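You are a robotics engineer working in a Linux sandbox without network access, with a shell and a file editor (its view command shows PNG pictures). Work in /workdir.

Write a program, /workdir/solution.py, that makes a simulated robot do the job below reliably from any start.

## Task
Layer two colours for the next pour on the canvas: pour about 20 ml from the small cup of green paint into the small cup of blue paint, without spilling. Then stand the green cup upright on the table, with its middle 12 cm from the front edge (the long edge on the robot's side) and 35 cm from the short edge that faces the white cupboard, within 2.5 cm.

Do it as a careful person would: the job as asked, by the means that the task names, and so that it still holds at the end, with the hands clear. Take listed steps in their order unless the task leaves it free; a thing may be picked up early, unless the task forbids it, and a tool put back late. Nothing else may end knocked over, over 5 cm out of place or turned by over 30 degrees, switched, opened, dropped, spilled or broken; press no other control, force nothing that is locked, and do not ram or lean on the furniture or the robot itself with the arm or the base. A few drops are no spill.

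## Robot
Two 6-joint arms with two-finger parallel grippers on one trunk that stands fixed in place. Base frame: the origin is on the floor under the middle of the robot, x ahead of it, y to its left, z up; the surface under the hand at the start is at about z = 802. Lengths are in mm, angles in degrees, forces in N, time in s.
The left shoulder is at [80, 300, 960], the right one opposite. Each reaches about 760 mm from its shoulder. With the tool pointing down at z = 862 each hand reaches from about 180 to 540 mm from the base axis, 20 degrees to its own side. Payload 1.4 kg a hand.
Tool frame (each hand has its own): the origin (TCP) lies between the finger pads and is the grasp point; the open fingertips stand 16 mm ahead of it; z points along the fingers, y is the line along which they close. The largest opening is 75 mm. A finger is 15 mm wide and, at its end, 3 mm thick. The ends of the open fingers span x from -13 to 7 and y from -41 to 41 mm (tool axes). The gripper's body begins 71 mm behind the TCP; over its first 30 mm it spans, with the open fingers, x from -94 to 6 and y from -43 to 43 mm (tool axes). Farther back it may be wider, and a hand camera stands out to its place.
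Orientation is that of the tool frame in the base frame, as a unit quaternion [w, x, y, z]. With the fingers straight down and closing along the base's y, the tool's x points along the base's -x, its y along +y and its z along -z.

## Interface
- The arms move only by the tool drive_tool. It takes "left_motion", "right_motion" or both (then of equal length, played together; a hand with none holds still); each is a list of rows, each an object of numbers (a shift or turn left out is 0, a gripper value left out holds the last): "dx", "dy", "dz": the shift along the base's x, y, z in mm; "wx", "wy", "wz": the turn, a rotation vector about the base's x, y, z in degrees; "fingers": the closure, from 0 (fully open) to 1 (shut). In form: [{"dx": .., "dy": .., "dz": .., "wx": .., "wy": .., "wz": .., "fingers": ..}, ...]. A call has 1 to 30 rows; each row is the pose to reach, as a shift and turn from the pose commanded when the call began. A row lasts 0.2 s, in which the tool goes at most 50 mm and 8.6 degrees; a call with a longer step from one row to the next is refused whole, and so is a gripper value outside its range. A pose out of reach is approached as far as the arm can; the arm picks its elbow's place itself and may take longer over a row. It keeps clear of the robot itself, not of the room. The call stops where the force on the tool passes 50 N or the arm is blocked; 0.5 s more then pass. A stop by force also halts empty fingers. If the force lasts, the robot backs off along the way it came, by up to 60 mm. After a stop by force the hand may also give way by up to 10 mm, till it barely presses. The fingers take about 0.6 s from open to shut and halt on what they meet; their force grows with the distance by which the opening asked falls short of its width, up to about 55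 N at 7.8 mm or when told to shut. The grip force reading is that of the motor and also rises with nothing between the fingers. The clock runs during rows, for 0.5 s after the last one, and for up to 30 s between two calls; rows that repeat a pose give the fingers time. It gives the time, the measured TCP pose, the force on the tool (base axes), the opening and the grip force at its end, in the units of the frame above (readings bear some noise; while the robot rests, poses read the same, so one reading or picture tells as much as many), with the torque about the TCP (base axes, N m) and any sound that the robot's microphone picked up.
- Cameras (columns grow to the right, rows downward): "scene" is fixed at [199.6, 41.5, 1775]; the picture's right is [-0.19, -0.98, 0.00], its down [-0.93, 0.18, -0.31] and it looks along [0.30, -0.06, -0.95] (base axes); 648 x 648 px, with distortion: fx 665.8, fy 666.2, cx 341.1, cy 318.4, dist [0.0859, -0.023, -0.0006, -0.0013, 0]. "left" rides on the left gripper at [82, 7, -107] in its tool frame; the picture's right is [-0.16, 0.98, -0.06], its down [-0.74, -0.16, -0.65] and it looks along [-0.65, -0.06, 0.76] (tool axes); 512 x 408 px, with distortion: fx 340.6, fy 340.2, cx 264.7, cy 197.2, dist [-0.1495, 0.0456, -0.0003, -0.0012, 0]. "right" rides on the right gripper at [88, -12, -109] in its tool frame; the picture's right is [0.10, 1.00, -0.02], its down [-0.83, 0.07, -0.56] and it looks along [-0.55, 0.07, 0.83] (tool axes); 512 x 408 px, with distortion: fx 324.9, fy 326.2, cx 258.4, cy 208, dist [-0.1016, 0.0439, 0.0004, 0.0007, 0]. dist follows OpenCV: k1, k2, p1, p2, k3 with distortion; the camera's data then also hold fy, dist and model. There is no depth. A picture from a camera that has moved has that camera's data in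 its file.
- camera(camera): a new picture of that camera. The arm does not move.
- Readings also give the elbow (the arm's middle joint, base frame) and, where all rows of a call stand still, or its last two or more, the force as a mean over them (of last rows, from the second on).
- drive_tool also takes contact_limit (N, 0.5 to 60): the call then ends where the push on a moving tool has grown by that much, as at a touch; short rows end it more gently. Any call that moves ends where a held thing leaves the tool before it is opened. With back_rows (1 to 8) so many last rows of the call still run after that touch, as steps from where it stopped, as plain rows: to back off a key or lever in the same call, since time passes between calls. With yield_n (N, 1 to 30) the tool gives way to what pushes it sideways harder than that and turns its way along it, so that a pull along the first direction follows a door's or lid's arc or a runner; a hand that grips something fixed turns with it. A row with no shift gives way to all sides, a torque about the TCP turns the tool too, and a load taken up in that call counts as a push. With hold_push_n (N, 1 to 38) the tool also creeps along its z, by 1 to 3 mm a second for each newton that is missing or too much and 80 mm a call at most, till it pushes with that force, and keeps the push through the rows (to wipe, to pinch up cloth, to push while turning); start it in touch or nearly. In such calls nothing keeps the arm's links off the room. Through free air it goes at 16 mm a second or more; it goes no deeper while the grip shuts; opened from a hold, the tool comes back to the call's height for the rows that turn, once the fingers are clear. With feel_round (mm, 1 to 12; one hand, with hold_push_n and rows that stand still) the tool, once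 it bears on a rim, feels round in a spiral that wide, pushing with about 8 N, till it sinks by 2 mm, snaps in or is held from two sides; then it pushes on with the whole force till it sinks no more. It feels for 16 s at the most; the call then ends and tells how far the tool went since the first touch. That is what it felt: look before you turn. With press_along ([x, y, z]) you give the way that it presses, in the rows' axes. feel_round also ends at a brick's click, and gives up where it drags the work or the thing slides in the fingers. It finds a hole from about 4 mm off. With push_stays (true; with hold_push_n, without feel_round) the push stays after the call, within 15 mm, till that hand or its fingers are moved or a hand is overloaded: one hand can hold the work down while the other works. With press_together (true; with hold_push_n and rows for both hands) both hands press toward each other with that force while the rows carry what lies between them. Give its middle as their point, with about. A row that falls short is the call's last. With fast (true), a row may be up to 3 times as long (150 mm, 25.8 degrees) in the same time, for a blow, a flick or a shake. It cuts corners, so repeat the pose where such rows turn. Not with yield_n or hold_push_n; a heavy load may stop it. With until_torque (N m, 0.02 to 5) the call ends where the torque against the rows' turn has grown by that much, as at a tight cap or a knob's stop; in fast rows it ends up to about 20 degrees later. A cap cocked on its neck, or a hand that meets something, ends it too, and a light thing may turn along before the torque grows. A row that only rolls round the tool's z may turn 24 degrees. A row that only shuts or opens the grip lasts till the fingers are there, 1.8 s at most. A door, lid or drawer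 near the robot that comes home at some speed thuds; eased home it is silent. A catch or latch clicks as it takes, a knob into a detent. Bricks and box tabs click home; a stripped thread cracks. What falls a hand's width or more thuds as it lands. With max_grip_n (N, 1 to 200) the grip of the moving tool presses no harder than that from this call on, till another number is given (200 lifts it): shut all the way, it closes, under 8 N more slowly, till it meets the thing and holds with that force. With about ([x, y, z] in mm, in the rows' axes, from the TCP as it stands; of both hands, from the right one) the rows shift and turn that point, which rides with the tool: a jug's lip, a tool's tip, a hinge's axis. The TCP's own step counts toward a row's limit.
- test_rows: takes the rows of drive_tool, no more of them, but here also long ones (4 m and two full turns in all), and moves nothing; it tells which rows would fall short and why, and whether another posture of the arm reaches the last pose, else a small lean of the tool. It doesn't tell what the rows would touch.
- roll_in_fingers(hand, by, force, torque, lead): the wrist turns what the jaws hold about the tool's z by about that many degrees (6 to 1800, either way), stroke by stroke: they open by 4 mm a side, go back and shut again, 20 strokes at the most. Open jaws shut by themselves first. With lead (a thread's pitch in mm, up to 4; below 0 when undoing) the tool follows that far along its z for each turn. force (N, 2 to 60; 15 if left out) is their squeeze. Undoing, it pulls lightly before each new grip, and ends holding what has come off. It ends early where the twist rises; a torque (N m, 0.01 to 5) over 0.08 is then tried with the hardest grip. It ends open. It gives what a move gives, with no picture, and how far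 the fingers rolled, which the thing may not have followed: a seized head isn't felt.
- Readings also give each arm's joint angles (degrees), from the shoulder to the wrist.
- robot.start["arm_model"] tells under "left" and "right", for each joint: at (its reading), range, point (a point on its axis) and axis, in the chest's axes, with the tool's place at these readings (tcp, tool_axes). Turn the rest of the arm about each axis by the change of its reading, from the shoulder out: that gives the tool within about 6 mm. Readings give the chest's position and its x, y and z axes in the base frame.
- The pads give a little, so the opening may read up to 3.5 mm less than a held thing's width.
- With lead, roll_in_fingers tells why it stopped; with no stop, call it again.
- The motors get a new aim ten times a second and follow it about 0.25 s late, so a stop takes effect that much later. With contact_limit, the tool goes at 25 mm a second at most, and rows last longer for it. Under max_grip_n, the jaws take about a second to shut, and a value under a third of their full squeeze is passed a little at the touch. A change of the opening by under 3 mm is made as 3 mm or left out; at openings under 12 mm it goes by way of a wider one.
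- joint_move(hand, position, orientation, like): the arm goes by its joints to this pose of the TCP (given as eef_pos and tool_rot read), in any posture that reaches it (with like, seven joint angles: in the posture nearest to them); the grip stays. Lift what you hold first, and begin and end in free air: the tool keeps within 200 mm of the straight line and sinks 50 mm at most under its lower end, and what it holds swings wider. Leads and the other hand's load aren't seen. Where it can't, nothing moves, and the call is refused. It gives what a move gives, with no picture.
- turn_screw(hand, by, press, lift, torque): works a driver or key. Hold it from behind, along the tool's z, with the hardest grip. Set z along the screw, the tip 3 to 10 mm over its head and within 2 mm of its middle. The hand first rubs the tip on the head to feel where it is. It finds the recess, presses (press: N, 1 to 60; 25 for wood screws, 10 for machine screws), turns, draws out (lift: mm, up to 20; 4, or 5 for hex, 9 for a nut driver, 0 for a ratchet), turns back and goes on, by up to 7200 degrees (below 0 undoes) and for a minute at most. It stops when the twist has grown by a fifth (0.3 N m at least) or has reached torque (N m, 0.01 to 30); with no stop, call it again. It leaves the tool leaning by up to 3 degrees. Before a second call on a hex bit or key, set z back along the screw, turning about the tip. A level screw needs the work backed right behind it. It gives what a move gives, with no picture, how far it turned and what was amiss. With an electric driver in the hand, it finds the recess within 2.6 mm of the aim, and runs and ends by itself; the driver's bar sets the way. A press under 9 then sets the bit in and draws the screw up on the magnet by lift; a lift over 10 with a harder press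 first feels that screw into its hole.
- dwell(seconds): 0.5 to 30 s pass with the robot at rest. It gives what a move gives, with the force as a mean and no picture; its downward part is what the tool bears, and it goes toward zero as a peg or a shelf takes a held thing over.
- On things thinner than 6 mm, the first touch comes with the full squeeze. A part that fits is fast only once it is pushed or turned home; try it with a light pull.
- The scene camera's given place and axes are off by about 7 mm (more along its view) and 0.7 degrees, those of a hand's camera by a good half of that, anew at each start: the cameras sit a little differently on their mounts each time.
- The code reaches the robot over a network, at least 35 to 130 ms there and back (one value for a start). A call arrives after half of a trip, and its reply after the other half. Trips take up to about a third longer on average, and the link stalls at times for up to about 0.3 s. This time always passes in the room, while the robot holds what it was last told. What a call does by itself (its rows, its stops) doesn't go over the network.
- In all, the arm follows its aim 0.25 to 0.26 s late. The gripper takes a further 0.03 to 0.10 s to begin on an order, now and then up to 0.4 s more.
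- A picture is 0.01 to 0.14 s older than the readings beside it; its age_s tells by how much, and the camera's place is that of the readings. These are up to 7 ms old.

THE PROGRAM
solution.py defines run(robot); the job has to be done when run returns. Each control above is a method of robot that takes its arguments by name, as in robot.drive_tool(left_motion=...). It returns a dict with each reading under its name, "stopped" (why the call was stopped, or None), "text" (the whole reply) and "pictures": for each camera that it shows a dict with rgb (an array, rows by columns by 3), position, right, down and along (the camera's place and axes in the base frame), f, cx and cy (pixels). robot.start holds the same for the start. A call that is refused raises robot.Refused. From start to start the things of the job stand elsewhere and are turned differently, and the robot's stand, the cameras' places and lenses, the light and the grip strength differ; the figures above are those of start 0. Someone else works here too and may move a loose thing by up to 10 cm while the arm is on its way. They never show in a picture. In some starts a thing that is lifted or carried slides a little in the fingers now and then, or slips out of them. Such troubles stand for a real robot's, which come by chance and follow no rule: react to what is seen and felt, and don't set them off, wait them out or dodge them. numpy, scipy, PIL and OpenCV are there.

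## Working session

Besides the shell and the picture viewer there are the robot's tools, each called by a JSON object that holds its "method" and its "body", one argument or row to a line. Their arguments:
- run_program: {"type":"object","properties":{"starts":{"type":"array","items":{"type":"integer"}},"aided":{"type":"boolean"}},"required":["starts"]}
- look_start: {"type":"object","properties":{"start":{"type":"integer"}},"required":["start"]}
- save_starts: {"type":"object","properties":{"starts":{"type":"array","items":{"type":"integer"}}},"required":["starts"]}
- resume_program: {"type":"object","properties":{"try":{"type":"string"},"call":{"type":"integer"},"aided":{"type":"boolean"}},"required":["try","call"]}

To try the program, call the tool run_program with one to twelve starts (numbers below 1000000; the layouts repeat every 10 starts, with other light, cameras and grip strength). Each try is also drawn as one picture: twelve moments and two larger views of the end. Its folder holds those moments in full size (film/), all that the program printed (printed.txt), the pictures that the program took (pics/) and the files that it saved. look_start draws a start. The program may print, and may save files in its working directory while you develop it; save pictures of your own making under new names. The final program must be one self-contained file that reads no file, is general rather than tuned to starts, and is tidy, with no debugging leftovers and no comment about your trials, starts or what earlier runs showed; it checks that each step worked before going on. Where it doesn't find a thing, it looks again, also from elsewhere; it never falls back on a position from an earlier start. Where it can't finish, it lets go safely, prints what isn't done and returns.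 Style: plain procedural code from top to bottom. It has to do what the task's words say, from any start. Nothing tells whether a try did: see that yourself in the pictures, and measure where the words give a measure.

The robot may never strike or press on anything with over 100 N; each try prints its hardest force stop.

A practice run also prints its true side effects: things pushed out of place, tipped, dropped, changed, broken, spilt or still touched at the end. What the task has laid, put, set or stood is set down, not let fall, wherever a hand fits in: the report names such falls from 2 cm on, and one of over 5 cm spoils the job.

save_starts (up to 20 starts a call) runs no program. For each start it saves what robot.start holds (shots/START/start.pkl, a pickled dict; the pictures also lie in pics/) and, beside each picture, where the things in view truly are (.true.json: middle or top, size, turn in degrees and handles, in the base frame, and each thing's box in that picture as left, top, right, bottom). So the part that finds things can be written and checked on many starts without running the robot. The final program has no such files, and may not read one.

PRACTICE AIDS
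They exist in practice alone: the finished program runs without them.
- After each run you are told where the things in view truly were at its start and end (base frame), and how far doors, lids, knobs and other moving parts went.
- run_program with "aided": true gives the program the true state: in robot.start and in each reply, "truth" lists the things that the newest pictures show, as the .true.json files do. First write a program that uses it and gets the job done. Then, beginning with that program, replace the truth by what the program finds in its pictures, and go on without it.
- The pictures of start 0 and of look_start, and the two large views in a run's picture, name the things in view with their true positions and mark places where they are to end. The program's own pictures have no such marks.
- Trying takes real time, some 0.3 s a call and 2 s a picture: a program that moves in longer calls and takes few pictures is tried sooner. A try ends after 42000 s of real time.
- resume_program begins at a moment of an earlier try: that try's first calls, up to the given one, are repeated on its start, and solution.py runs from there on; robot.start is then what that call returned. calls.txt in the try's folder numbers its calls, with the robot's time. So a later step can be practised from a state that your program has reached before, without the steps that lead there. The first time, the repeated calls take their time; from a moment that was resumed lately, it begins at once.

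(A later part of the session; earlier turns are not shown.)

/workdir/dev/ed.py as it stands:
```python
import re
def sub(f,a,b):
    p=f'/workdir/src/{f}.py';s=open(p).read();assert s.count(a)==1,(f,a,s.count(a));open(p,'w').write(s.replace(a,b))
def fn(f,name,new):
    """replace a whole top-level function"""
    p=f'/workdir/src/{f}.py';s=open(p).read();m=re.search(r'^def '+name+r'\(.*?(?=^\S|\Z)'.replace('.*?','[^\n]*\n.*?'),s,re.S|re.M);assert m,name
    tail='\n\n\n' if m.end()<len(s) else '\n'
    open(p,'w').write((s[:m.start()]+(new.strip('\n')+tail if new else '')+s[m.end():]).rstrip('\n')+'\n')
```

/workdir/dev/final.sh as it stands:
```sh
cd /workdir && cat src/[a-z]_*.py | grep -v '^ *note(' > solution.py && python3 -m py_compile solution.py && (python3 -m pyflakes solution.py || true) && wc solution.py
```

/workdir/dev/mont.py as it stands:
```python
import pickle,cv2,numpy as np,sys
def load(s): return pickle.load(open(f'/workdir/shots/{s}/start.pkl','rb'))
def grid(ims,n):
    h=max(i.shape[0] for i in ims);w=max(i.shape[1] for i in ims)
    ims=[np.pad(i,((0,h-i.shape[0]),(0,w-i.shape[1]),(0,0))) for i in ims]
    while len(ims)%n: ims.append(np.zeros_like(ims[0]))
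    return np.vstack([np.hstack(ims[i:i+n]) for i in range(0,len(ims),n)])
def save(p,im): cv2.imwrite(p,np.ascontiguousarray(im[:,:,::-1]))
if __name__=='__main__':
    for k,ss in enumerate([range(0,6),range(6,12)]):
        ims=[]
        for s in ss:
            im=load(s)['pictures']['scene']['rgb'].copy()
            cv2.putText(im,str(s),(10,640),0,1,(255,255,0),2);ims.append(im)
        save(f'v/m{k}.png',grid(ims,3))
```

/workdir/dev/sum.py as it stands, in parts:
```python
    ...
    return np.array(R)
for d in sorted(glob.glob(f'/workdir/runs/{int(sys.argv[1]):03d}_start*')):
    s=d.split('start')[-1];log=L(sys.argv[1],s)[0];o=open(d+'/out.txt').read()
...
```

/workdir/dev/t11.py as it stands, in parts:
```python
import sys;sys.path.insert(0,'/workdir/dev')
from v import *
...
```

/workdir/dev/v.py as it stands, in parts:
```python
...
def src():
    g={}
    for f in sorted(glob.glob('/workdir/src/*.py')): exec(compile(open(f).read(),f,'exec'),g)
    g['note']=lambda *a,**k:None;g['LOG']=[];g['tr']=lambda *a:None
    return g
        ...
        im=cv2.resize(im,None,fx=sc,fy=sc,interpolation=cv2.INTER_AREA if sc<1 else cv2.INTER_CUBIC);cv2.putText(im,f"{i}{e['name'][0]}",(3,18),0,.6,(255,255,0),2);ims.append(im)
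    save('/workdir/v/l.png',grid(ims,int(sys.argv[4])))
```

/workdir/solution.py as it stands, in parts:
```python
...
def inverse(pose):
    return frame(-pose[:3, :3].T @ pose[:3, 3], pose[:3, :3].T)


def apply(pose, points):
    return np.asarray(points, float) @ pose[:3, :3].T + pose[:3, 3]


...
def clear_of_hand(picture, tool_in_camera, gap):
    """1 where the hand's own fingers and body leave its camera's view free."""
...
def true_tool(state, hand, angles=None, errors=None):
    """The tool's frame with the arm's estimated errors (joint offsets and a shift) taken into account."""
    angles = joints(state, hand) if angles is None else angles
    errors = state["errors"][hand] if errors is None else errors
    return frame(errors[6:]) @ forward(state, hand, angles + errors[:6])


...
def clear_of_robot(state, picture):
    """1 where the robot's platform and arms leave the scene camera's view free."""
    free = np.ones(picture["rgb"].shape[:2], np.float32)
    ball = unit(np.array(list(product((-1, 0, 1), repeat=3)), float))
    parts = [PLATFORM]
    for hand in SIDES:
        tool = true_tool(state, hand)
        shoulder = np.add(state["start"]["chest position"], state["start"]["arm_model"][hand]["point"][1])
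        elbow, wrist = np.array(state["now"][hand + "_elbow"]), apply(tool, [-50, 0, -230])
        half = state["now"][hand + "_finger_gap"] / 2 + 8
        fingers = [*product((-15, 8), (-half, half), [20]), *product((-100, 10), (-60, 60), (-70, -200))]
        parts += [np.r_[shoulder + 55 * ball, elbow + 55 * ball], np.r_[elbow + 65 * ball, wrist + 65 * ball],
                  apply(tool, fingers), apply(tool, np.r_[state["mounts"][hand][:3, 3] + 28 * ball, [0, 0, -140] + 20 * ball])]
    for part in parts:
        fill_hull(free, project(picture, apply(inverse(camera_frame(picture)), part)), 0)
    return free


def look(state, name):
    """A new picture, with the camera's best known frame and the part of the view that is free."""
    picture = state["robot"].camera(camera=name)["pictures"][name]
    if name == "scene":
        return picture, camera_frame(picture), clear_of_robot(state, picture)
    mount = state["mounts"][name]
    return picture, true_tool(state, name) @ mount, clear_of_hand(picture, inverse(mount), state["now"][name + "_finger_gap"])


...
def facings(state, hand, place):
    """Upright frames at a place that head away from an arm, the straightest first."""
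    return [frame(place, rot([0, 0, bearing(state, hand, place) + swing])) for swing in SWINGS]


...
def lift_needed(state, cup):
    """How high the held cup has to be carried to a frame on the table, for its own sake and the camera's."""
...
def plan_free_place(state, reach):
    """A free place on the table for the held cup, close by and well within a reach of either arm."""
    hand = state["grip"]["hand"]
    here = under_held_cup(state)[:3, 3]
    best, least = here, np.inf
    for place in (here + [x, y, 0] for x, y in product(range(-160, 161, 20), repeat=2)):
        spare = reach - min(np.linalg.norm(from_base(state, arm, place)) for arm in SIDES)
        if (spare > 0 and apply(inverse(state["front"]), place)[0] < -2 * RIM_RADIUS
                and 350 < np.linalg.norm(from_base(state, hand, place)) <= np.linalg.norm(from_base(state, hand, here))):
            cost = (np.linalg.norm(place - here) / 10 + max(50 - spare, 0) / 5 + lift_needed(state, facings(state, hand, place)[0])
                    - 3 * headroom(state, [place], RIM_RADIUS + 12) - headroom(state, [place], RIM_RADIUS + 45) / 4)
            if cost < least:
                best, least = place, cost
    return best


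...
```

```bash
cd /workdir && python3 - <<'EOF'
import sys;sys.path.insert(0,'/workdir/dev')
from ed import *
sub('f_look','''        parts += [np.r_[shoulder + 55 * ball, elbow + 55 * ball], np.r_[elbow + 65 * ball, wrist + 65 * ball],
                  apply(tool, fingers), apply(tool, np.r_[state["mounts"][hand][:3, 3] + 28 * ball, [0, 0, -140] + 20 * ball])]
''','''        bracket = np.r_[state["mounts"][hand][:3, 3] + 28 * ball, [0, 0, -140] + 20 * ball]
        parts += [np.r_[shoulder + 55 * ball, elbow + 55 * ball], np.r_[elbow + 65 * ball, wrist + 65 * ball],
                  apply(tool, fingers), apply(tool, bracket)]
''')
sub('f_look','''    mount = state["mounts"][name]
    return picture, true_tool(state, name) @ mount, clear_of_hand(picture, inverse(mount), state["now"][name + "_finger_gap"])
''','''    mount, gap = state["mounts"][name], state["now"][name + "_finger_gap"]
    return picture, true_tool(state, name) @ mount, clear_of_hand(picture, inverse(mount), gap)
''')
sub('g_task','''            cost = (np.linalg.norm(place - here) / 10 + max(50 - spare, 0) / 5 + lift_needed(state, facings(state, hand, place)[0])
''','''            cost = (np.linalg.norm(place - here) / 10 + max(50 - spare, 0) / 5
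                    + lift_needed(state, facings(state, hand, place)[0])
''')
EOF
sed -i 's/ && (python3 -m pyflakes solution.py || true)//' dev/final.sh; sh dev/final.sh
```

```text
 1231  7328 58715 solution.py
```

{"method": "run_program", "body": {
  "starts": [100,101,102,103,104,105,106,107,108,109]
}}

```text
start 100: the program ran to its end; ended at 177 s after 101 calls; force stops 0; side effects: none; picture: runs/025_start100/film.png
truly, at the start (base frame, mm): green paint cup middle [702.0, -57.0, 828.0], turned -149.0 degrees; blue paint cup middle [481.0, 63.0, 828.0], turned -93.0 degrees; painting table middle [803.0, 292.0, 402.0], turned -96.0 degrees; sponge middle [528.0, -430.0, 818.0]; scale tare button middle [592.0, -370.0, 821.0], slid to -0.0 (shut 0.0, open 2.0); scale middle [622.0, -273.0, 811.0], turned -49.0 degrees; spray bottle trigger middle [687.0, -465.0, 969.0], turned to -0.0 degrees (shut 0.0, open 20.0); water spray bottle middle [697.0, -492.0, 907.0], turned -69.0 degrees; orange pot lid middle [754.0, -381.0, 844.0], turned to -0.0 degrees (shut 0.0, open 130.0); orange-lidded pot middle [755.0, -380.0, 822.0], turned -47.0 degrees; clear mixing cup middle [831.0, -316.0, 828.0], turned -99.0 degrees; clear mixing cup middle [828.0, -219.0, 828.0], turned -98.0 degrees
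truly, at the end (base frame, mm): green paint cup middle [376.0, -164.0, 828.0], turned -126.0 degrees; blue paint cup middle [481.0, 63.0, 828.0], turned -93.0 degrees; painting table middle [803.0, 292.0, 402.0], turned -96.0 degrees; sponge middle [528.0, -430.0, 818.0]; scale tare button middle [592.0, -370.0, 821.0], slid to -0.0 (shut 0.0, open 2.0); scale middle [622.0, -273.0, 811.0], turned -49.0 degrees; spray bottle trigger middle [687.0, -465.0, 969.0], turned to -0.0 degrees (shut 0.0, open 20.0); water spray bottle middle [697.0, -492.0, 907.0], turned -69.0 degrees
truly, parts that move: scale tare button slides from 0 (shut) to 2 (open) mm: -0 at the start, -0 to -0 on the way, -0 at the end; spray bottle trigger turns from 0 (shut) to 20 (open) degrees: -0 at the start, -0 to -0 on the way, -0 at the end; orange pot lid turns from 0 (shut) to 130 (open) degrees: -0 at the start, -0 to -0 on the way, -0 at the end; purple pot lid turns from 0 (shut) to 130 (open) degrees: -0 at the start, -0 to -0 on the way, -0 at the end
Poured about 21 ml.
The green cup stands 6 mm from its place.

start 101: the program ran to its end; ended at 222 s after 125 calls; force stops 0; side effects: none; picture: runs/025_start101/film.png
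truly, at the start (base frame, mm): green paint cup middle [742.0, 23.0, 826.0], turned -107.0 degrees; blue paint cup middle [498.0, 130.0, 826.0], turned 157.0 degrees; painting table middle [825.0, 336.0, 399.0], turned -92.0 degrees; sponge middle [596.0, -427.0, 816.0]; scale tare button middle [641.0, -340.0, 818.0], slid to -0.0 (shut 0.0, open 2.0); scale middle [673.0, -243.0, 808.0], turned -51.0 degrees
truly, at the end (base frame, mm): green paint cup middle [429.0, -156.0, 826.0], turned -149.0 degrees; blue paint cup middle [498.0, 130.0, 826.0], turned 157.0 degrees; painting table middle [825.0, 336.0, 399.0], turned -92.0 degrees; sponge middle [596.0, -427.0, 816.0]; scale tare button middle [641.0, -340.0, 818.0], slid to -0.0 (shut 0.0, open 2.0); scale middle [673.0, -243.0, 808.0], turned -51.0 degrees
truly, parts that move: scale tare button slides from 0 (shut) to 2 (open) mm: -0 at the start, -0 to -0 on the way, -0 at the end; spray bottle trigger turns from 0 (shut) to 20 (open) degrees: -0 at the start, -0 to -0 on the way, -0 at the end; orange pot lid turns from 0 (shut) to 130 (open) degrees: -0 at the start, -0 to -0 on the way, -0 at the end
Poured about 20 ml.
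The green cup stands 2 mm from its place.

start 102: the program ran to its end; ended at 174 s after 105 calls; force stops 0; side effects: none; picture: runs/025_start102/film.png
truly, at the start (base frame, mm): green paint cup middle [702.0, -64.0, 823.0], turned -54.0 degrees; blue paint cup middle [532.0, 59.0, 823.0], turned 57.0 degrees; painting table middle [836.0, 251.0, 397.0], turned -95.0 degrees; scale tare button middle [586.0, -226.0, 816.0], slid to -0.0 (shut 0.0, open 2.0); sponge middle [548.0, -494.0, 813.0]; scale middle [680.0, -265.0, 806.0], turned -145.0 degrees; orange pot lid middle [813.0, -408.0, 839.0], turned to -0.0 degrees (shut 0.0, open 130.0); orange-lidded pot middle [814.0, -407.0, 817.0], turned -66.0 degrees
truly, at the end (base frame, mm): green paint cup middle [420.0, -214.0, 823.0], turned -72.0 degrees; blue paint cup middle [532.0, 59.0, 823.0], turned 57.0 degrees; painting table middle [836.0, 251.0, 397.0], turned -95.0 degrees; sponge middle [548.0, -494.0, 813.0]; scale tare button middle [586.0, -226.0, 816.0], slid to -0.0 (shut 0.0, open 2.0); scale middle [680.0, -265.0, 806.0], turned -145.0 degrees
truly, parts that move: scale tare button slides from 0 (shut) to 2 (open) mm: -0 at the start, -0 to -0 on the way, -0 at the end; orange pot lid turns from 0 (shut) to 130 (open) degrees: -0 at the start, -0 to -0 on the way, -0 at the end
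Poured about 20 ml.
The green cup stands 8 mm from its place.

start 103: the program ran to its end; ended at 163 s after 96 calls; force stops 0; side effects: none; picture: runs/025_start103/film.png
truly, at the start (base frame, mm): green paint cup middle [644.0, -19.0, 824.0], turned 36.0 degrees; blue paint cup middle [531.0, 59.0, 824.0], turned 137.0 degrees; painting table middle [840.0, 321.0, 398.0], turned -92.0 degrees; scale tare button middle [586.0, -242.0, 817.0], slid to -0.0 (shut 0.0, open 2.0); scale middle [684.0, -214.0, 807.0], turned -107.0 degrees; sponge middle [688.0, -420.0, 814.0]; water spray bottle middle [802.0, -421.0, 903.0], turned -83.0 degrees; wet canvas middle [823.0, 354.0, 815.0], turned -59.0 degrees
truly, at the end (base frame, mm): green paint cup middle [439.0, -165.0, 824.0], turned 24.0 degrees; blue paint cup middle [531.0, 59.0, 824.0], turned 137.0 degrees; painting table middle [840.0, 321.0, 398.0], turned -92.0 degrees; scale tare button middle [586.0, -242.0, 817.0], slid to -0.0 (shut 0.0, open 2.0); sponge middle [688.0, -420.0, 814.0]; scale middle [684.0, -214.0, 807.0], turned -107.0 degrees
truly, parts that move: scale tare button slides from 0 (shut) to 2 (open) mm: -0 at the start, -0 to -0 on the way, -0 at the end; orange pot lid turns from 0 (shut) to 130 (open) degrees: -0 at the start, -0 to -0 on the way, -0 at the end; spray bottle trigger turns from 0 (shut) to 20 (open) degrees: -0 at the start, -0 to -0 on the way, -0 at the end
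Poured about 21 ml.
The green cup stands 2 mm from its place.

start 104: the program ran to its end; ended at 184 s after 101 calls; force stops 0; side effects: none; picture: runs/025_start104/film.png
truly, at the start (base frame, mm): green paint cup middle [696.0, 99.0, 826.0], turned -23.0 degrees; blue paint cup middle [568.0, 147.0, 826.0], turned -140.0 degrees; painting table middle [809.0, 433.0, 400.0], turned -86.0 degrees; scale tare button middle [648.0, -245.0, 819.0], slid to -0.0 (shut 0.0, open 2.0); sponge middle [657.0, -341.0, 816.0]; scale middle [703.0, -158.0, 809.0], turned -65.0 degrees; water spray bottle middle [826.0, -361.0, 905.0], turned -83.0 degrees
truly, at the end (base frame, mm): green paint cup middle [463.0, -94.0, 826.0], turned -87.0 degrees; blue paint cup middle [568.0, 147.0, 826.0], turned -140.0 degrees; painting table middle [809.0, 433.0, 400.0], turned -86.0 degrees; sponge middle [657.0, -341.0, 816.0]; scale tare button middle [648.0, -245.0, 819.0], slid to -0.0 (shut 0.0, open 2.0)
truly, parts that move: scale tare button slides from 0 (shut) to 2 (open) mm: -0 at the start, -0 to -0 on the way, -0 at the end; orange pot lid turns from 0 (shut) to 130 (open) degrees: -0 at the start, -0 to -0 on the way, -0 at the end
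Poured about 20 ml.
The green cup stands 2 mm from its place.

start 105: the program ran to its end; ended at 182 s after 103 calls; force stops 0; side effects: none; picture: runs/025_start105/film.png
truly, at the start (base frame, mm): green paint cup middle [694.0, -96.0, 831.0], turned 71.0 degrees; blue paint cup middle [488.0, 51.0, 831.0], turned 4.0 degrees; painting table middle [840.0, 248.0, 405.0], turned -94.0 degrees; scale tare button middle [615.0, -395.0, 824.0], slid to -0.0 (shut 0.0, open 2.0); scale middle [684.0, -320.0, 814.0], turned -75.0 degrees; sponge middle [661.0, -500.0, 821.0]; water spray bottle middle [770.0, -504.0, 910.0], turned -61.0 degrees
truly, at the end (base frame, mm): green paint cup middle [423.0, -222.0, 831.0], turned 67.0 degrees; blue paint cup middle [488.0, 51.0, 831.0], turned 4.0 degrees; painting table middle [840.0, 248.0, 405.0], turned -94.0 degrees; scale tare button middle [615.0, -395.0, 824.0], slid to -0.0 (shut 0.0, open 2.0); scale middle [684.0, -320.0, 814.0], turned -75.0 degrees; sponge middle [661.0, -500.0, 821.0]
truly, parts that move: scale tare button slides from 0 (shut) to 2 (open) mm: -0 at the start, -0 to -0 on the way, -0 at the end; orange pot lid turns from 0 (shut) to 130 (open) degrees: -0 at the start, -0 to -0 on the way, -0 at the end; spray bottle trigger turns from 0 (shut) to 20 (open) degrees: -0 at the start, -0 to -0 on the way, -0 at the end
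Poured about 21 ml.
The green cup stands 2 mm from its place.

start 106: the program ran to its end; ended at 168 s after 99 calls; force stops 0; side effects: none; picture: runs/025_start106/film.png
truly, at the start (base frame, mm): green paint cup middle [647.0, 39.0, 832.0], turned -37.0 degrees; blue paint cup middle [521.0, 118.0, 832.0], turned -88.0 degrees; painting table middle [764.0, 402.0, 405.0], turned -84.0 degrees; scale tare button middle [601.0, -200.0, 824.0], slid to -0.0 (shut 0.0, open 2.0); sponge middle [685.0, -321.0, 822.0]; scale middle [688.0, -146.0, 814.0], turned -91.0 degrees; water spray bottle middle [794.0, -355.0, 910.0], turned -110.0 degrees; spray bottle trigger middle [804.0, -328.0, 972.0], turned to -0.0 degrees (shut 0.0, open 20.0); wet canvas middle [787.0, 463.0, 823.0], turned -48.0 degrees
truly, at the end (base frame, mm): green paint cup middle [441.0, -138.0, 832.0], turned -48.0 degrees; blue paint cup middle [521.0, 118.0, 832.0], turned -88.0 degrees; painting table middle [764.0, 402.0, 405.0], turned -84.0 degrees; scale tare button middle [601.0, -200.0, 824.0], slid to -0.0 (shut 0.0, open 2.0); sponge middle [685.0, -321.0, 822.0]; scale middle [688.0, -146.0, 814.0], turned -91.0 degrees
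truly, parts that move: scale tare button slides from 0 (shut) to 2 (open) mm: -0 at the start, -0 to -0 on the way, -0 at the end; spray bottle trigger turns from 0 (shut) to 20 (open) degrees: -0 at the start, -0 to -0 on the way, -0 at the end; orange pot lid turns from 0 (shut) to 130 (open) degrees: -0 at the start, -0 to -0 on the way, -0 at the end
Poured about 23 ml.
The green cup stands 3 mm from its place.

start 107: the program ran to its end; ended at 175 s after 102 calls; force stops 0; side effects: none; picture: runs/025_start107/film.png
truly, at the start (base frame, mm): green paint cup middle [713.0, -13.0, 822.0], turned 104.0 degrees; blue paint cup middle [523.0, 127.0, 822.0], turned -17.0 degrees; painting table middle [792.0, 314.0, 396.0], turned -93.0 degrees; scale tare button middle [560.0, -152.0, 815.0], slid to -0.0 (shut 0.0, open 2.0); sponge middle [591.0, -419.0, 812.0]; scale middle [655.0, -189.0, 805.0], turned -144.0 degrees; water spray bottle middle [751.0, -448.0, 901.0], turned -120.0 degrees; spray bottle trigger middle [766.0, -423.0, 963.0], turned to -0.0 degrees (shut 0.0, open 20.0); orange pot lid middle [828.0, -384.0, 838.0], turned to -0.0 degrees (shut 0.0, open 130.0); orange-lidded pot middle [830.0, -385.0, 816.0], turned -123.0 degrees
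truly, at the end (base frame, mm): green paint cup middle [386.0, -168.0, 822.0], turned 118.0 degrees; blue paint cup middle [523.0, 127.0, 822.0], turned -17.0 degrees; painting table middle [792.0, 314.0, 396.0], turned -93.0 degrees; sponge middle [591.0, -419.0, 812.0]; scale tare button middle [560.0, -152.0, 815.0], slid to -0.0 (shut 0.0, open 2.0); scale middle [655.0, -189.0, 805.0], turned -144.0 degrees
truly, parts that move: scale tare button slides from 0 (shut) to 2 (open) mm: -0 at the start, -0 to -0 on the way, -0 at the end; spray bottle trigger turns from 0 (shut) to 20 (open) degrees: -0 at the start, -0 to -0 on the way, -0 at the end; orange pot lid turns from 0 (shut) to 130 (open) degrees: -0 at the start, -0 to -0 on the way, -0 at the end
Poured about 23 ml.
The green cup stands 3 mm from its place.

start 108: the program ran to its end; ended at 299 s after 167 calls; force stops 0; side effects: none; picture: runs/025_start108/film.png
truly, at the start (base frame, mm): green paint cup middle [714.0, -39.0, 823.0], turned -97.0 degrees; blue paint cup middle [441.0, 71.0, 823.0], turned 46.0 degrees; painting table middle [784.0, 287.0, 397.0], turned -93.0 degrees; scale tare button middle [566.0, -303.0, 816.0], slid to -0.0 (shut 0.0, open 2.0); sponge middle [529.0, -463.0, 813.0]; scale middle [620.0, -216.0, 806.0], turned -64.0 degrees; water spray bottle middle [769.0, -468.0, 902.0], turned -142.0 degrees; wet canvas middle [823.0, 261.0, 814.0], turned -97.0 degrees; spray bottle trigger middle [792.0, -451.0, 964.0], turned to -0.0 degrees (shut 0.0, open 20.0); clear mixing cup middle [837.0, -307.0, 823.0], turned -88.0 degrees
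truly, at the end (base frame, mm): green paint cup middle [382.0, -187.0, 823.0], turned -96.0 degrees; blue paint cup middle [441.0, 71.0, 823.0], turned 46.0 degrees; painting table middle [784.0, 287.0, 397.0], turned -93.0 degrees; scale tare button middle [566.0, -303.0, 816.0], slid to -0.0 (shut 0.0, open 2.0); sponge middle [529.0, -463.0, 813.0]; scale middle [620.0, -216.0, 806.0], turned -64.0 degrees
truly, parts that move: scale tare button slides from 0 (shut) to 2 (open) mm: -0 at the start, -0 to -0 on the way, -0 at the end; spray bottle trigger turns from 0 (shut) to 20 (open) degrees: -0 at the start, -0 to -0 on the way, -0 at the end; orange pot lid turns from 0 (shut) to 130 (open) degrees: -0 at the start, -0 to -0 on the way, -0 at the end
Setback: the green cup hangs too low in the fingers.
Setback: the green cup hangs too low in the fingers.
Poured about 20 ml.
The green cup stands 5 mm from its place.

start 109: the program ran to its end; ended at 229 s after 126 calls; force stops 0; side effects: none; picture: runs/025_start109/film.png
truly, at the start (base frame, mm): green paint cup middle [745.0, -25.0, 835.0], turned -104.0 degrees; blue paint cup middle [480.0, 125.0, 835.0], turned 128.0 degrees; painting table middle [864.0, 282.0, 409.0], turned -97.0 degrees; scale tare button middle [563.0, -186.0, 828.0], slid to -0.0 (shut 0.0, open 2.0); sponge middle [579.0, -433.0, 825.0]; scale middle [664.0, -204.0, 818.0], turned -132.0 degrees; spray bottle trigger middle [710.0, -450.0, 976.0], turned to -0.0 degrees (shut 0.0, open 20.0); water spray bottle middle [721.0, -476.0, 914.0], turned -67.0 degrees; orange pot lid middle [825.0, -402.0, 851.0], turned to -0.0 degrees (shut 0.0, open 130.0); orange-lidded pot middle [826.0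, -403.0, 829.0], turned -126.0 degrees
truly, at the end (base frame, mm): green paint cup middle [438.0, -173.0, 835.0], turned -127.0 degrees; blue paint cup middle [480.0, 125.0, 835.0], turned 128.0 degrees; painting table middle [864.0, 282.0, 409.0], turned -97.0 degrees; sponge middle [579.0, -433.0, 825.0]; scale tare button middle [563.0, -186.0, 828.0], slid to -0.0 (shut 0.0, open 2.0); spray bottle trigger middle [710.0, -450.0, 976.0], turned to -0.0 degrees (shut 0.0, open 20.0); scale middle [664.0, -204.0, 818.0], turned -132.0 degrees; water spray bottle middle [721.0, -476.0, 914.0], turned -67.0 degrees
truly, parts that move: scale tare button slides from 0 (shut) to 2 (open) mm: -0 at the start, -0 to -0 on the way, -0 at the end; spray bottle trigger turns from 0 (shut) to 20 (open) degrees: -0 at the start, -0 to -0 on the way, -0 at the end; orange pot lid turns from 0 (shut) to 130 (open) degrees: -0 at the start, -0 to -0 on the way, -0 at the end
Poured about 19 ml.
The green cup stands 9 mm from its place.
```

```bash
cd /workdir && ls runs/025_start108 runs/025_start108/film; ls runs/025_start108/pics | grep png | tr '\n' ' '; cat > dev/endv.py <<'EOF'
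import sys,glob,json;sys.path.insert(0,'/workdir/dev')
from v import *
globals().update(src())
ims=[]
for d in sorted(glob.glob(f'/workdir/runs/{int(sys.argv[1]):03d}_start*')):
    im=cv2.imread(d+'/film.png')[600:,:640,::-1].copy()
    xs=np.flatnonzero(im.max(axis=(0,2))>0);im=im[:470,120:520].copy()
    cv2.putText(im,d.split('start')[-1],(5,460),0,.9,(255,255,255),2);ims.append(im)
save('/workdir/v/l.png',grid(ims,5))
EOF
python3 dev/endv.py 25; python3 - <<'EOF'
import numpy as np
G=[(370,-163),(429,-151),(414,-214),(439,-162),(466,-93),(423,-222),(436,-133),(386,-165),(380,-194),(426,-168)]
E=[(376,-164),(429,-156),(420,-214),(439,-165),(463,-94),(423,-222),(441,-138),(386,-168),(382,-187),(438,-173)]
print(np.linalg.norm(np.subtract(E,G),axis=1).round(1))
EOF
```

```text
runs/025_start108:
calls.txt
film
film.png
pics
printed.txt
solution.py

runs/025_start108/film:
00_0s.png
01_24s.png
02_38s.png
03_57s.png
04_77s.png
05_95s.png
06_118s.png
07_146s.png
08_201s.png
09_248s.png
10_282s.png
11_299s.png
000_left.png 000_right.png 000_scene.png 001_scene.png 004_left.png 007_right.png 011_scene.png 013_scene.png 014_left.png 016_scene.png 017_left.png 019_scene.png 020_left.png 024_scene.png 025_right.png 027_scene.png 028_right.png 030_scene.png 031_right.png 033_scene.png 034_scene.png 038_scene.png 039_right.png 040_right.png 042_scene.png 043_right.png 044_right.png 046_scene.png 047_right.png 048_right.png 050_scene.png 051_right.png 052_right.png 054_scene.png 059_scene.png 060_right.png 064_scene.png 065_right.png 071_right.png 078_scene.png 083_scene.png 084_right.png 089_scene.png 090_right.png 095_right.png 099_right.png 100_scene.png 105_right.png 110_right.png 121_right.png 131_scene.png 135_scene.png 136_right.png 139_scene.png 140_right.png 143_right.png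 145_right.png 146_scene.png 149_right.png 153_right.png 154_scene.png 155_right.png 157_scene.png 158_left.png 170_right.png 172_right.png 174_right.png 179_right.png 187_scene.png 188_right.png 190_scene.png [ 6.1  5.   6.   3.   3.2  0.   7.1  3.   7.3 13. ]
```

View /workdir/v/l.png

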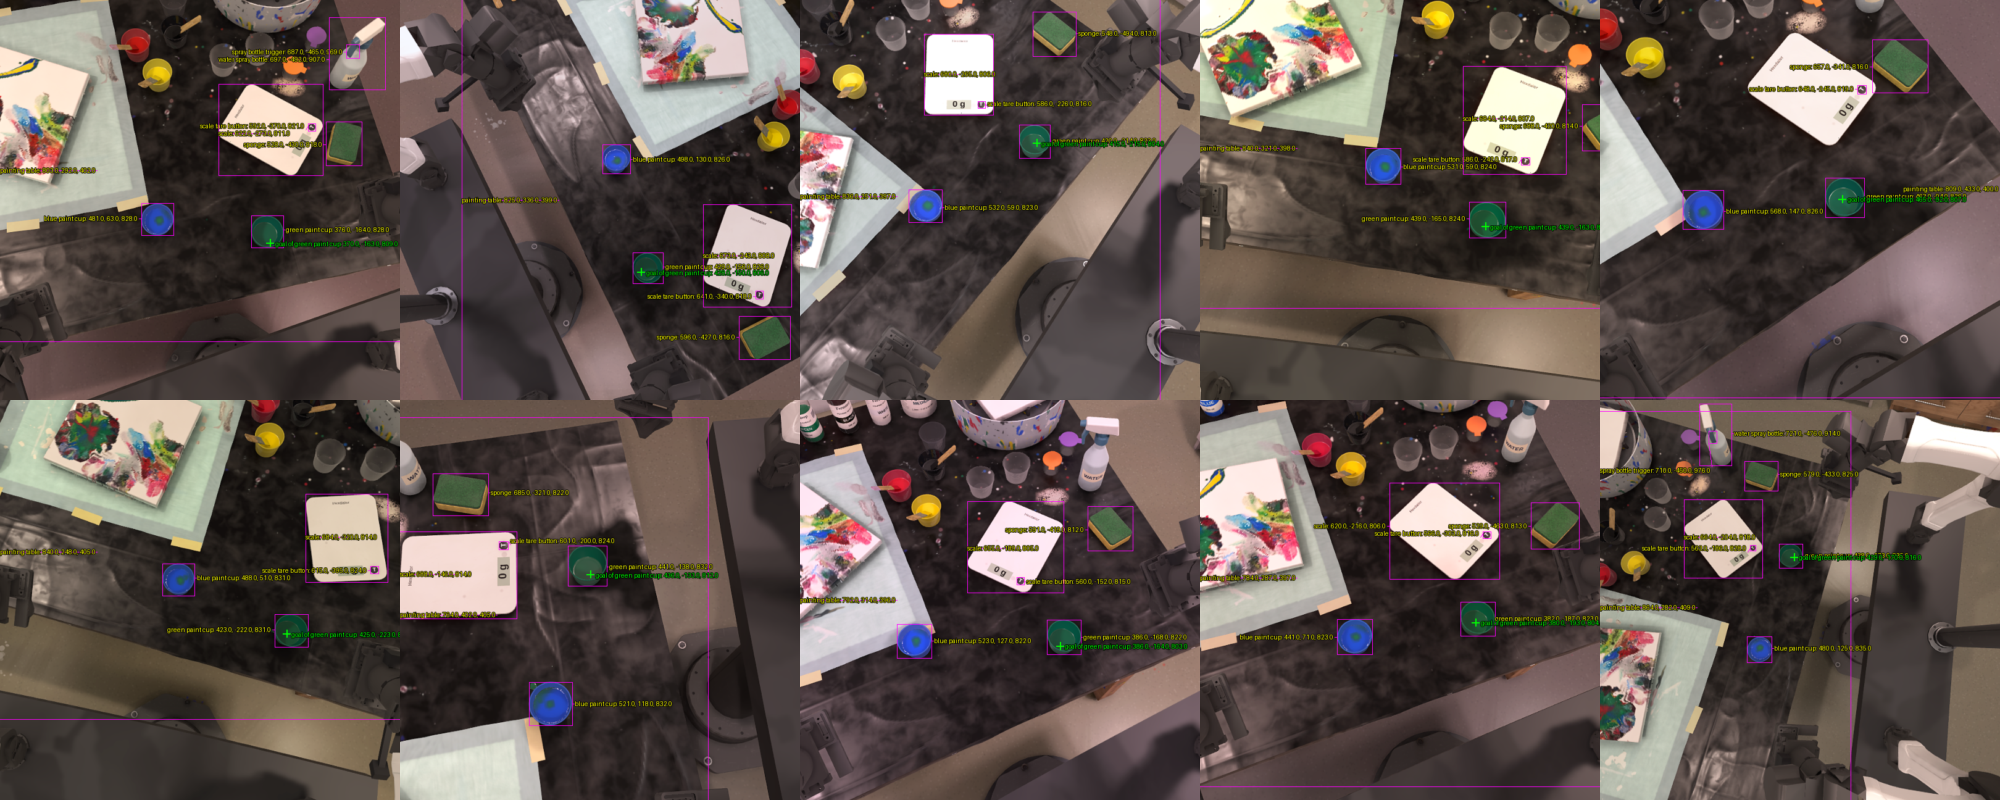

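```bash
cd /workdir && for d in runs/024_start38 runs/018_start18; do echo == $d; grep -v '^2|' $d/out.txt | sed -n '/STEP pour/,$p' | grep -E 'STEP|SETBACK|plan|aim|down|hold|carry|rest' | cut -c1-200; done; echo; for d in runs/018_* runs/022_* runs/023_* runs/024_*; do grep -v '^2|' $d/out.txt | grep -E 'plan|down|hold' | awk -v d=${d#runs/} '/plan/{p=$2" "$3" "$4" "$5;n=0;next} /down/{n=1;dn=$0;sub(/\(.*/,"",dn);next} n==1{h=$0;sub(/ at .*/,"",h);print d,p,substr(dn,5),substr(h,5);n=0}'; done
```

```text
== runs/024_start38
0|STEP pour 65.00
0|plan right -1 31 15 cost 6.01 room 15.13 [ 21.8  69.2  45.6   9.5 105.   14.3]
1|  aim [ 2.   1.4 -0.2]
1|  aim [ 1.6 -9.4  9.3]
1|  down [ 0.7 -0.1 -3.1] [-0.2  0.2 -0.1] 42.30 ('TRUE', [714.0, -39.0, 823.0], 0, [797.0, 849.0])
1|  hold 35 4.00 [ 5.3  1.5 -4.1] [ 3.2  0.2 -0. ] 0.93 at [701.5 -39.9 806.4] 3.06 ('TRUE', [714.0, -43.0, 824.0], 3, [796.0, 853.0])
0|SETBACK the green cup hangs too low in the fingers
0|STEP pour 101.30
0|plan right -1 31 15 cost 6.55 room 15.13 [ 21.5  70.2  43.5  10.6 104.5  14.3]
1|  aim [ 2.1 -0.  -0.3]
1|  aim [ 1.7 -6.5  5. ]
1|  down [ 1.3  0.6 -0.3] [ 0.1 -0.1  0.1] 41.70 ('TRUE', [714.0, -42.0, 823.0], 0, [797.0, 849.0])
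1|  hold 41 5.20 [ 3. -2. -2.] [ 1.  -0.2  0. ] 0.90 at [701.2 -41.8 805.9] 1.15 ('TRUE', [716.0, -47.0, 823.0], 0, [797.0, 850.0])
1|  hold 42 5.20 [1.  0.2 0.4] [ 0.1 -0.5  0. ] 0.92 at [691.7 -42.6 822.1] 0.96 ('TRUE', [705.0, -52.0, 840.0], 1, [814.0, 867.0])
0|carry 22.00 to [515.5  -4.2 801.4]
1|  hold 44 5.20 [ 0.3  0.  -0.1] [-0.3  0.1  0. ] 0.97 at [514.3  -6.4 819.4] 0.68 ('TRUE', [530.0, -18.0, 842.0], 2, [814.0, 869.0])
1|  hold 45 5.20 [-0.8 -0.4 -0.2] [-0.1  0.1 -0. ] 0.92 at [495.6  19.1 884.9] 39.44 ('TRUE', [500.0, 21.0, 900.0], 40, [854.0, 946.0])
0|SETBACK the blue cup is not where it was
0|carry 22.00 to [514.4 -24.  801.4]
1|  hold 50 5.20 [1.  0.3 0.2] [-0.1 -0.6  0. ] 0.93 at [513.5 -24.6 821.4] 0.00 ('TRUE', [527.0, -36.0, 843.0], 1, [816.0, 870.0])
1|  rest [3.7 1.5 0.1] ('TRUE', [532.0, -32.0, 823.0], 1, [796.0, 850.0])
0|STEP pour 190.90
0|plan right -1 45 18 cost 0.00 room 47.64 [22.9 41.7 88.5  8.2 80.9 -2.4]
1|  aim [ 0.3  1.5 -0.6]
1|  aim [ 1.3 -0.  -0.3]
1|  down [1.4 0.6 1.5] [-0.1 -0.3  0.3] 87.50 ('TRUE', [532.0, -32.0, 823.0], 0, [797.0, 849.0])
1|  hold 56 4.80 [ 2.2 -1.6 -2.2] [ 0.4  1.3 -0. ] 0.91 at [522.7 -24.8 800. ] 0.64 ('TRUE', [538.0, -32.0, 823.0], 0, [797.0, 849.0])
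1|  hold 57 4.80 [-0.3 -0.1  0.1] [0.  0.3 0. ] 0.84 at [514.7 -29.6 814.8] 1.71 ('TRUE', [529.0, -36.0, 837.0], 1, [810.0, 863.0])
0|carry 22.00 to [495.4   8.1 801.4]
1|  hold 59 4.80 [ 0.8 -0.3  0.3] [-0.7 -0.4  0. ] 0.86 at [496.8   5.9 822.3] 0.77 ('TRUE', [513.0, -4.0, 844.0], 1, [817.0, 871.0])
1|  hold 60 4.80 [-0.4  0.4 -0.2] [ 0.5  0.3 -0. ] 0.90 at [470.7  28.5 880.3] 38.39 ('TRUE', [475.0, 32.0, 896.0], 39, [848.0, 944.0])
1|  hold 66 4.60 [ 0.7  0.1 -0.1] [ 0.1 -0.3  0. ] 0.93 at [494.   10.3 869.9] 0.21 ('TRUE', [508.0, 3.0, 892.0], 1, [865.0, 919.0])
1|  hold 67 4.60 [ 0.1 -0.3  0.3] [-0.5 -0.2  0. ] 0.90 at [495.2   8.4 824.9] 0.32 ('TRUE', [509.0, 1.0, 846.0], 1, [820.0, 873.0])
1|  hold 68 4.60 [ 0.4  0.1 -0.1] [ 0.1 -0.1  0. ] 0.87 at [494.7   8.1 829. ] 0.00 ('TRUE', [509.0, 1.0, 850.0], 0, [824.0, 877.0])
0|STEP stand_at_goal 270.80
0|carry 50.00 to [ 364.2 -183.2  801.4]
1|  hold 69 4.60 [-1.5 -0.3  0.4] [ 0.1  0.9 -0. ] 0.86 at [ 362.7 -184.9  852.8] 0.62 ('TRUE', [376.0, -189.0, 875.0], 1, [848.0, 902.0])
1|  rest [3.4 1.2 0.1] ('TRUE', [380.0, -186.0, 824.0], 3, [795.0, 853.0])
== runs/018_start18
0|STEP pour 68.10
0|plan right -1 31 15 cost 6.39 room 12.75 [ 21.7  67.8  47.7   9.1 105.   14.4]
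1|  aim [ 3.   1.2 -0.8]
1|  aim [ 1.6 -6.7  4.9]
1|  down [-1.1 -0.5 -2.1] [-0.1  0.2 -0.2] 43.70 ('TRUE', [714.0, -39.0, 823.0], 0, [797.0, 849.0])
1|  hold 35 5.10 [ 5.  -1.5 -2.2] [ 0.9 -1.9  0. ] 0.93 at [693.  -34.1 802.5] 2.17 ('TRUE', [711.0, -47.0, 823.0], 1, [796.0, 851.0])
1|  hold 36 5.10 [1.  0.  0.1] [-0.2 -0.1 -0. ] 0.93 at [688.5 -34.3 825.5] 2.65 ('TRUE', [705.0, -50.0, 847.0], 2, [820.0, 875.0])
0|carry 22.00 to [492.2  11.8 800.5]
0|SETBACK stopped in row 11 (right hand): the held thing left the tool; the commanded pose is now the measured one
0|STEP pour 115.00
0|plan right -1 41 17 cost 2.66 room 35.35 [20.2 64.3 47.6 22.3 99.6 15.2]
1|  aim [ 1.  -0.6  1. ]
1|  aim [ 3.7  0.4 -0.5]
1|  down [ 0.4 -0.3  0.2] [ 0.2 -0.2  0.1] 47.20 ('TRUE', [674.0, -52.0, 823.0], 0, [797.0, 849.0])
1|  hold 43 5.30 [ 3.6 -1.5  0.5] [ 1.3 -0.7  0. ] 0.92 at [659.7 -40.2 798.6] 1.80 ('TRUE', [675.0, -57.0, 824.0], 1, [796.0, 851.0])
1|  hold 44 5.30 [-0.2 -0.1 -0. ] [-0.   0.3 -0. ] 0.93 at [650.7 -41.9 814.9] 1.48 ('TRUE', [666.0, -61.0, 840.0], 1, [813.0, 867.0])
0|carry 50.00 to [492.3  11.8 800.5]
1|  hold 46 5.30 [ 0.6  0.3 -0.1] [0.1 0.2 0. ] 0.94 at [492.6  10.5 847.9] 0.75 ('TRUE', [510.0, -8.0, 875.0], 1, [848.0, 901.0])
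1|  hold 47 4.90 [ 2.7 -0.4 -0.1] [-0.5 -3.4 -0. ] 0.95 at [471.3  37.7 884.7] 35.27 ('TRUE', [479.0, 29.0, 905.0], 35, [858.0, 951.0])
1|  hold 55 4.80 [ 0.1 -0.1 -0.2] [-0.5 -0.3 -0. ] 0.83 at [491.2  13.2 867. ] 1.05 ('TRUE', [508.0, -2.0, 893.0], 2, [866.0, 921.0])
1|  hold 56 4.80 [ 0.3  0.1 -0.2] [0.3 0.1 0. ] 0.81 at [492.5  12.  851.9] 0.73 ('TRUE', [510.0, -4.0, 879.0], 1, [852.0, 906.0])
1|  hold 57 4.80 [-0.5 -0.4  0.2] [-0.6  0.1 -0. ] 0.84 at [492.9  11.5 859.2] 0.52 ('TRUE', [510.0, -4.0, 886.0], 1, [859.0, 913.0])
1|  hold 58 4.80 [ 0.3  0.3 -0.2] [ 0.3 -0.1  0. ] 0.81 at [492.3  11.4 863.8] 0.81 ('TRUE', [509.0, -4.0, 890.0], 1, [863.0, 917.0])
0|STEP stand_at_goal 207.90
0|carry 22.00 to [ 363.7 -182.9  800.5]
1|  hold 59 4.80 [-0.1 -0.3  0.2] [0.1 0.3 0. ] 0.90 at [ 362.6 -183.5  824.6] 0.36 ('TRUE', [372.0, -193.0, 850.0], 2, [823.0, 878.0])
1|  rest [ 4.6  2.1 -4.1] ('TRUE', [379.0, -192.0, 824.0], 3, [795.0, 853.0])

018_start11 left 1 29 12 down [-1.3 -2.3  0.1] [-0.5 -0.1 -0. ] 33.40  hold 32 4.20 [ 6.6 -0.  -1.3] [-2.  -2.7  0. ] 0.97
018_start11 right -1 45 18 down [ 0.3 -1.2 -2.5] [ 0.  -0.1 -0.3] 62.00  hold 40 5.70 [ 2.  -2.9  0.8] [-0.1  0.8 -0. ] 0.81
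018_start12 right -1 37 16 down [-0.2  1.   2.1] [-0.1 -0.4  0.1] 46.30  hold 35 6.00 [ 1.7 -1.7  2.3] [ 1.7 -0.7  0. ] 0.93
018_start13 right -1 45 18 down [-1.1 -0.3  2.2] [-0.1 -0.3  0.2] 46.40  hold 32 6.30 [-0.  -1.1  6.1] [ 5.9 -0.2 -0. ] 0.63
018_start15 right -1 37 16 down [1.7 0.1 2.9] [ 0.4 -0.5 -0.2] 46.60  hold 35 5.80 [ 0.1 -2.8 -0.1] [0.2 0.6 0. ] 0.91
018_start17 right -1 34 16 down [-1.8 -2.1 -1.9] [-0.   0.4 -0.1] 40.40  hold 40 6.10 [ 0.7 -3.2  1.2] [-0.  -0.9  0. ] 0.88
018_start17 left 1 45 18 down [0.4 1.  0.3] [0.1 0.1 0.2] 76.30  hold 64 5.20 [3.5 3.1 1.6] [-0.1 -0.8 -0. ] 0.93
018_start18 right -1 31 15 down [-1.1 -0.5 -2.1] [-0.1  0.2 -0.2] 43.70  hold 35 5.10 [ 5.  -1.5 -2.2] [ 0.9 -1.9  0. ] 0.93
018_start18 right -1 41 17 down [ 0.4 -0.3  0.2] [ 0.2 -0.2  0.1] 47.20  hold 43 5.30 [ 3.6 -1.5  0.5] [ 1.3 -0.7  0. ] 0.92
022_start10 right -1 37 16 down [0.4 0.4 1.7] [ 0.1 -0.3  0.1] 47.10  hold 32 6.50 [ 1.9 -1.2  3.3] [ 2.8 -1.2 -0. ] 0.96
022_start14 left -1 41 17 down [ 0.7  1.1 -2.2] [0.1 0.1 0.1] 39.60  hold 32 5.50 [ 4.3 -3.   1.1] [ 0.9 -1.2  0. ] 0.96
022_start16 right -1 37 16 down [ 0.7 -0.6 -1.5] [ 0.1 -0.  -0.2] 47.50  hold 32 6.40 [ 1.7 -2.1  1.8] [ 1.  -1.7 -0. ] 0.96
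022_start19 right -1 29 12 down [-3.2 -0.6 -1. ] [ 0.1  0.5 -0.1] 32.60  hold 32 5.40 [ 3.  -1.6  2.1] [ 1.9 -3.1 -0. ] 0.84
022_start19 right -1 45 18 down [ 0.3 -0.4 -0.9] [ 0.4  0.  -0.2] 81.20  hold 40 5.40 [ 2.2 -1.9  2.3] [ 1.3 -0.2  0. ] 0.84
022_start21 left 1 29 12 down [0.7 0.1 1.2] [ 0.  -0.3 -0. ] 39.30  hold 32 3.80 [ 8.  -0.5 -2.3] [-2.2 -4.  -0. ] 0.99
022_start21 right -1 45 18 down [ 0.6 -0.1  1.6] [0.1 0.1 0. ] 51.40  hold 40 6.20 [ 2.5 -2.9  2.8] [0.4 0.  0. ] 0.88
022_start27 right -1 31 15 down [-0.9 -0.3 -0.4] [ 0.2  0.2 -0.1] 51.30  hold 32 6.50 [ 1.6 -2.   2.5] [ 1.9 -1.3  0. ] 0.88
022_start29 right -1 29 12 down [0.5 0.5 1.4] [-0.  -0.1  0.2] 39.20  hold 32 5.00 [ 4.9 -0.6  0.3] [ 1.6 -1.8 -0. ] 0.92
022_start29 right -1 45 18 down [-0.2  0.2  1.1] [ 0.2 -0.  -0. ] 67.00  hold 40 5.80 [ 3.3 -2.2  3.3] [ 1.5 -0.3  0. ] 0.88
022_start31 left 1 29 12 down [ 0.6 -0.3 -0.1] [-0.2 -0.2  0.1] 39.00  hold 40 4.20 [ 5.3  0.3 -2.5] [-1.6 -2.   0. ] 0.96
022_start31 right -1 45 18 down [-1.8 -1.9 -1.9] [-0.1  0.6  0.2] 41.20  hold 48 6.10 [ 2.7 -2.4  3. ] [ 0.8 -0.2 -0. ] 0.73
023_start32 right -1 37 16 down [ 0.3 -0.1  1.7] [ 0.2 -0.1  0. ] 50.70  hold 38 4.70 [ 8.2 -0.5 -3. ] [ 1.3 -2.   0. ] 0.93
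023_start32 left 1 45 18 down [-0.3  0.9  1.4] [-0.2 -0.2 -0. ] 66.20  hold 61 4.70 [ 3.   2.  -1.3] [-0.3  0.3  0. ] 0.85
023_start33 right -1 41 17 down [-0.3  0.6  1.1] [-0.3 -0.1  0.3] 47.20  hold 41 5.60 [ 2.7 -2.2  0.6] [ 0.6  0.2 -0. ] 0.83
023_start33 right -1 45 18 down [0.2 0.9 2.2] [ 0.3 -0.  -0.3] 60.70  hold 58 5.90 [ 1.9 -3.3  2.8] [ 0.1 -0.1 -0. ] 0.90
023_start35 right -1 37 16 down [-0.1 -1.6 -0.5] [ 0.1  0.1 -0.1] 44.00  hold 41 5.90 [ 1.2 -3.   2. ] [ 0.1 -0.  -0. ] 0.93
023_start35 right -1 45 18 down [ 0.2 -0.3  1. ] [-0.1 -0.1 -0.2] 73.60  hold 58 5.60 [ 1.3 -3.   1.8] [-0.   0.7 -0. ] 0.93
023_start36 right -1 37 16 down [ 1.1 -2.2  1.5] [ 0.1 -0.3 -0.2] 47.60  hold 33 5.60 [ 5.3 -1.9 -1.8] [-0.2  0.7 -0. ] 0.89
023_start36 right -1 41 17 down [0.3 0.9 0.3] [-0.  -0.  -0.1] 57.10  hold 50 5.60 [ 5.  -2.  -0.9] [ 0.5 -0.2  0. ] 0.90
024_start32 right -1 37 16 down [-0.7 -0.6 -0.7] [ 0.2  0.4 -0.2] 44.20  hold 32 6.20 [ 3.  -2.3  3.6] [ 1.6 -0.3  0. ] 0.91
024_start32 right -1 45 18 down [ 0.7 -1.8  2.8] [ 0.3 -0.2 -0.3] 72.90  hold 47 5.10 [ 5.9 -1.3 -1.7] [ 0.8 -0.7 -0. ] 0.86
024_start34 left -1 41 17 down [0.4 0.6 0.4] [-0.  -0.4  0.1] 42.70  hold 32 5.30 [ 2.4 -2.6  1.3] [0.8 0.3 0. ] 0.90
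024_start34 left 1 45 18 down [0.8 0.  0.4] [ 0.  -0.3 -0. ] 87.50  hold 49 5.30 [1.7 3.2 1.7] [ 0.4 -0.3 -0. ] 0.89
024_start37 right -1 34 16 down [-1.  -0.6 -0.2] [-0.   0.2 -0.1] 43.50  hold 35 6.10 [ 1.8 -3.3  1.6] [ 0.5 -1.4  0. ] 0.86
024_start37 right -1 45 18 down [0.7 0.9 2.6] [ 0.1 -0.4 -0.1] 72.40  hold 52 5.10 [ 1.8 -2.5 -0.2] [ 0.1  1.  -0. ] 0.86
024_start38 right -1 31 15 down [ 0.7 -0.1 -3.1] [-0.2  0.2 -0.1] 42.30  hold 35 4.00 [ 5.3  1.5 -4.1] [ 3.2  0.2 -0. ] 0.93
024_start38 right -1 31 15 down [ 1.3  0.6 -0.3] [ 0.1 -0.1  0.1] 41.70  hold 41 5.20 [ 3. -2. -2.] [ 1.  -0.2  0. ] 0.90
024_start38 right -1 45 18 down [1.4 0.6 1.5] [-0.1 -0.3  0.3] 87.50  hold 56 4.80 [ 2.2 -1.6 -2.2] [ 0.4  1.3 -0. ] 0.91
```

```bash
cd /workdir && python3 - <<'EOF'
import sys;sys.path.insert(0,'/workdir/dev')
from mont import *
ims=[]
for n in (65,71,90,95,99,105,110,121):
    im=cv2.imread(f'runs/025_start108/pics/{n:03d}_right.png')[::-1,::-1,::-1].copy();cv2.putText(im,str(n),(5,25),0,.9,(255,255,0),2);ims.append(cv2.resize(im,None,fx=.8,fy=.8,interpolation=cv2.INTER_AREA))
save('v/l.png',grid(ims,4))
EOF
```

```text
(no output)
```

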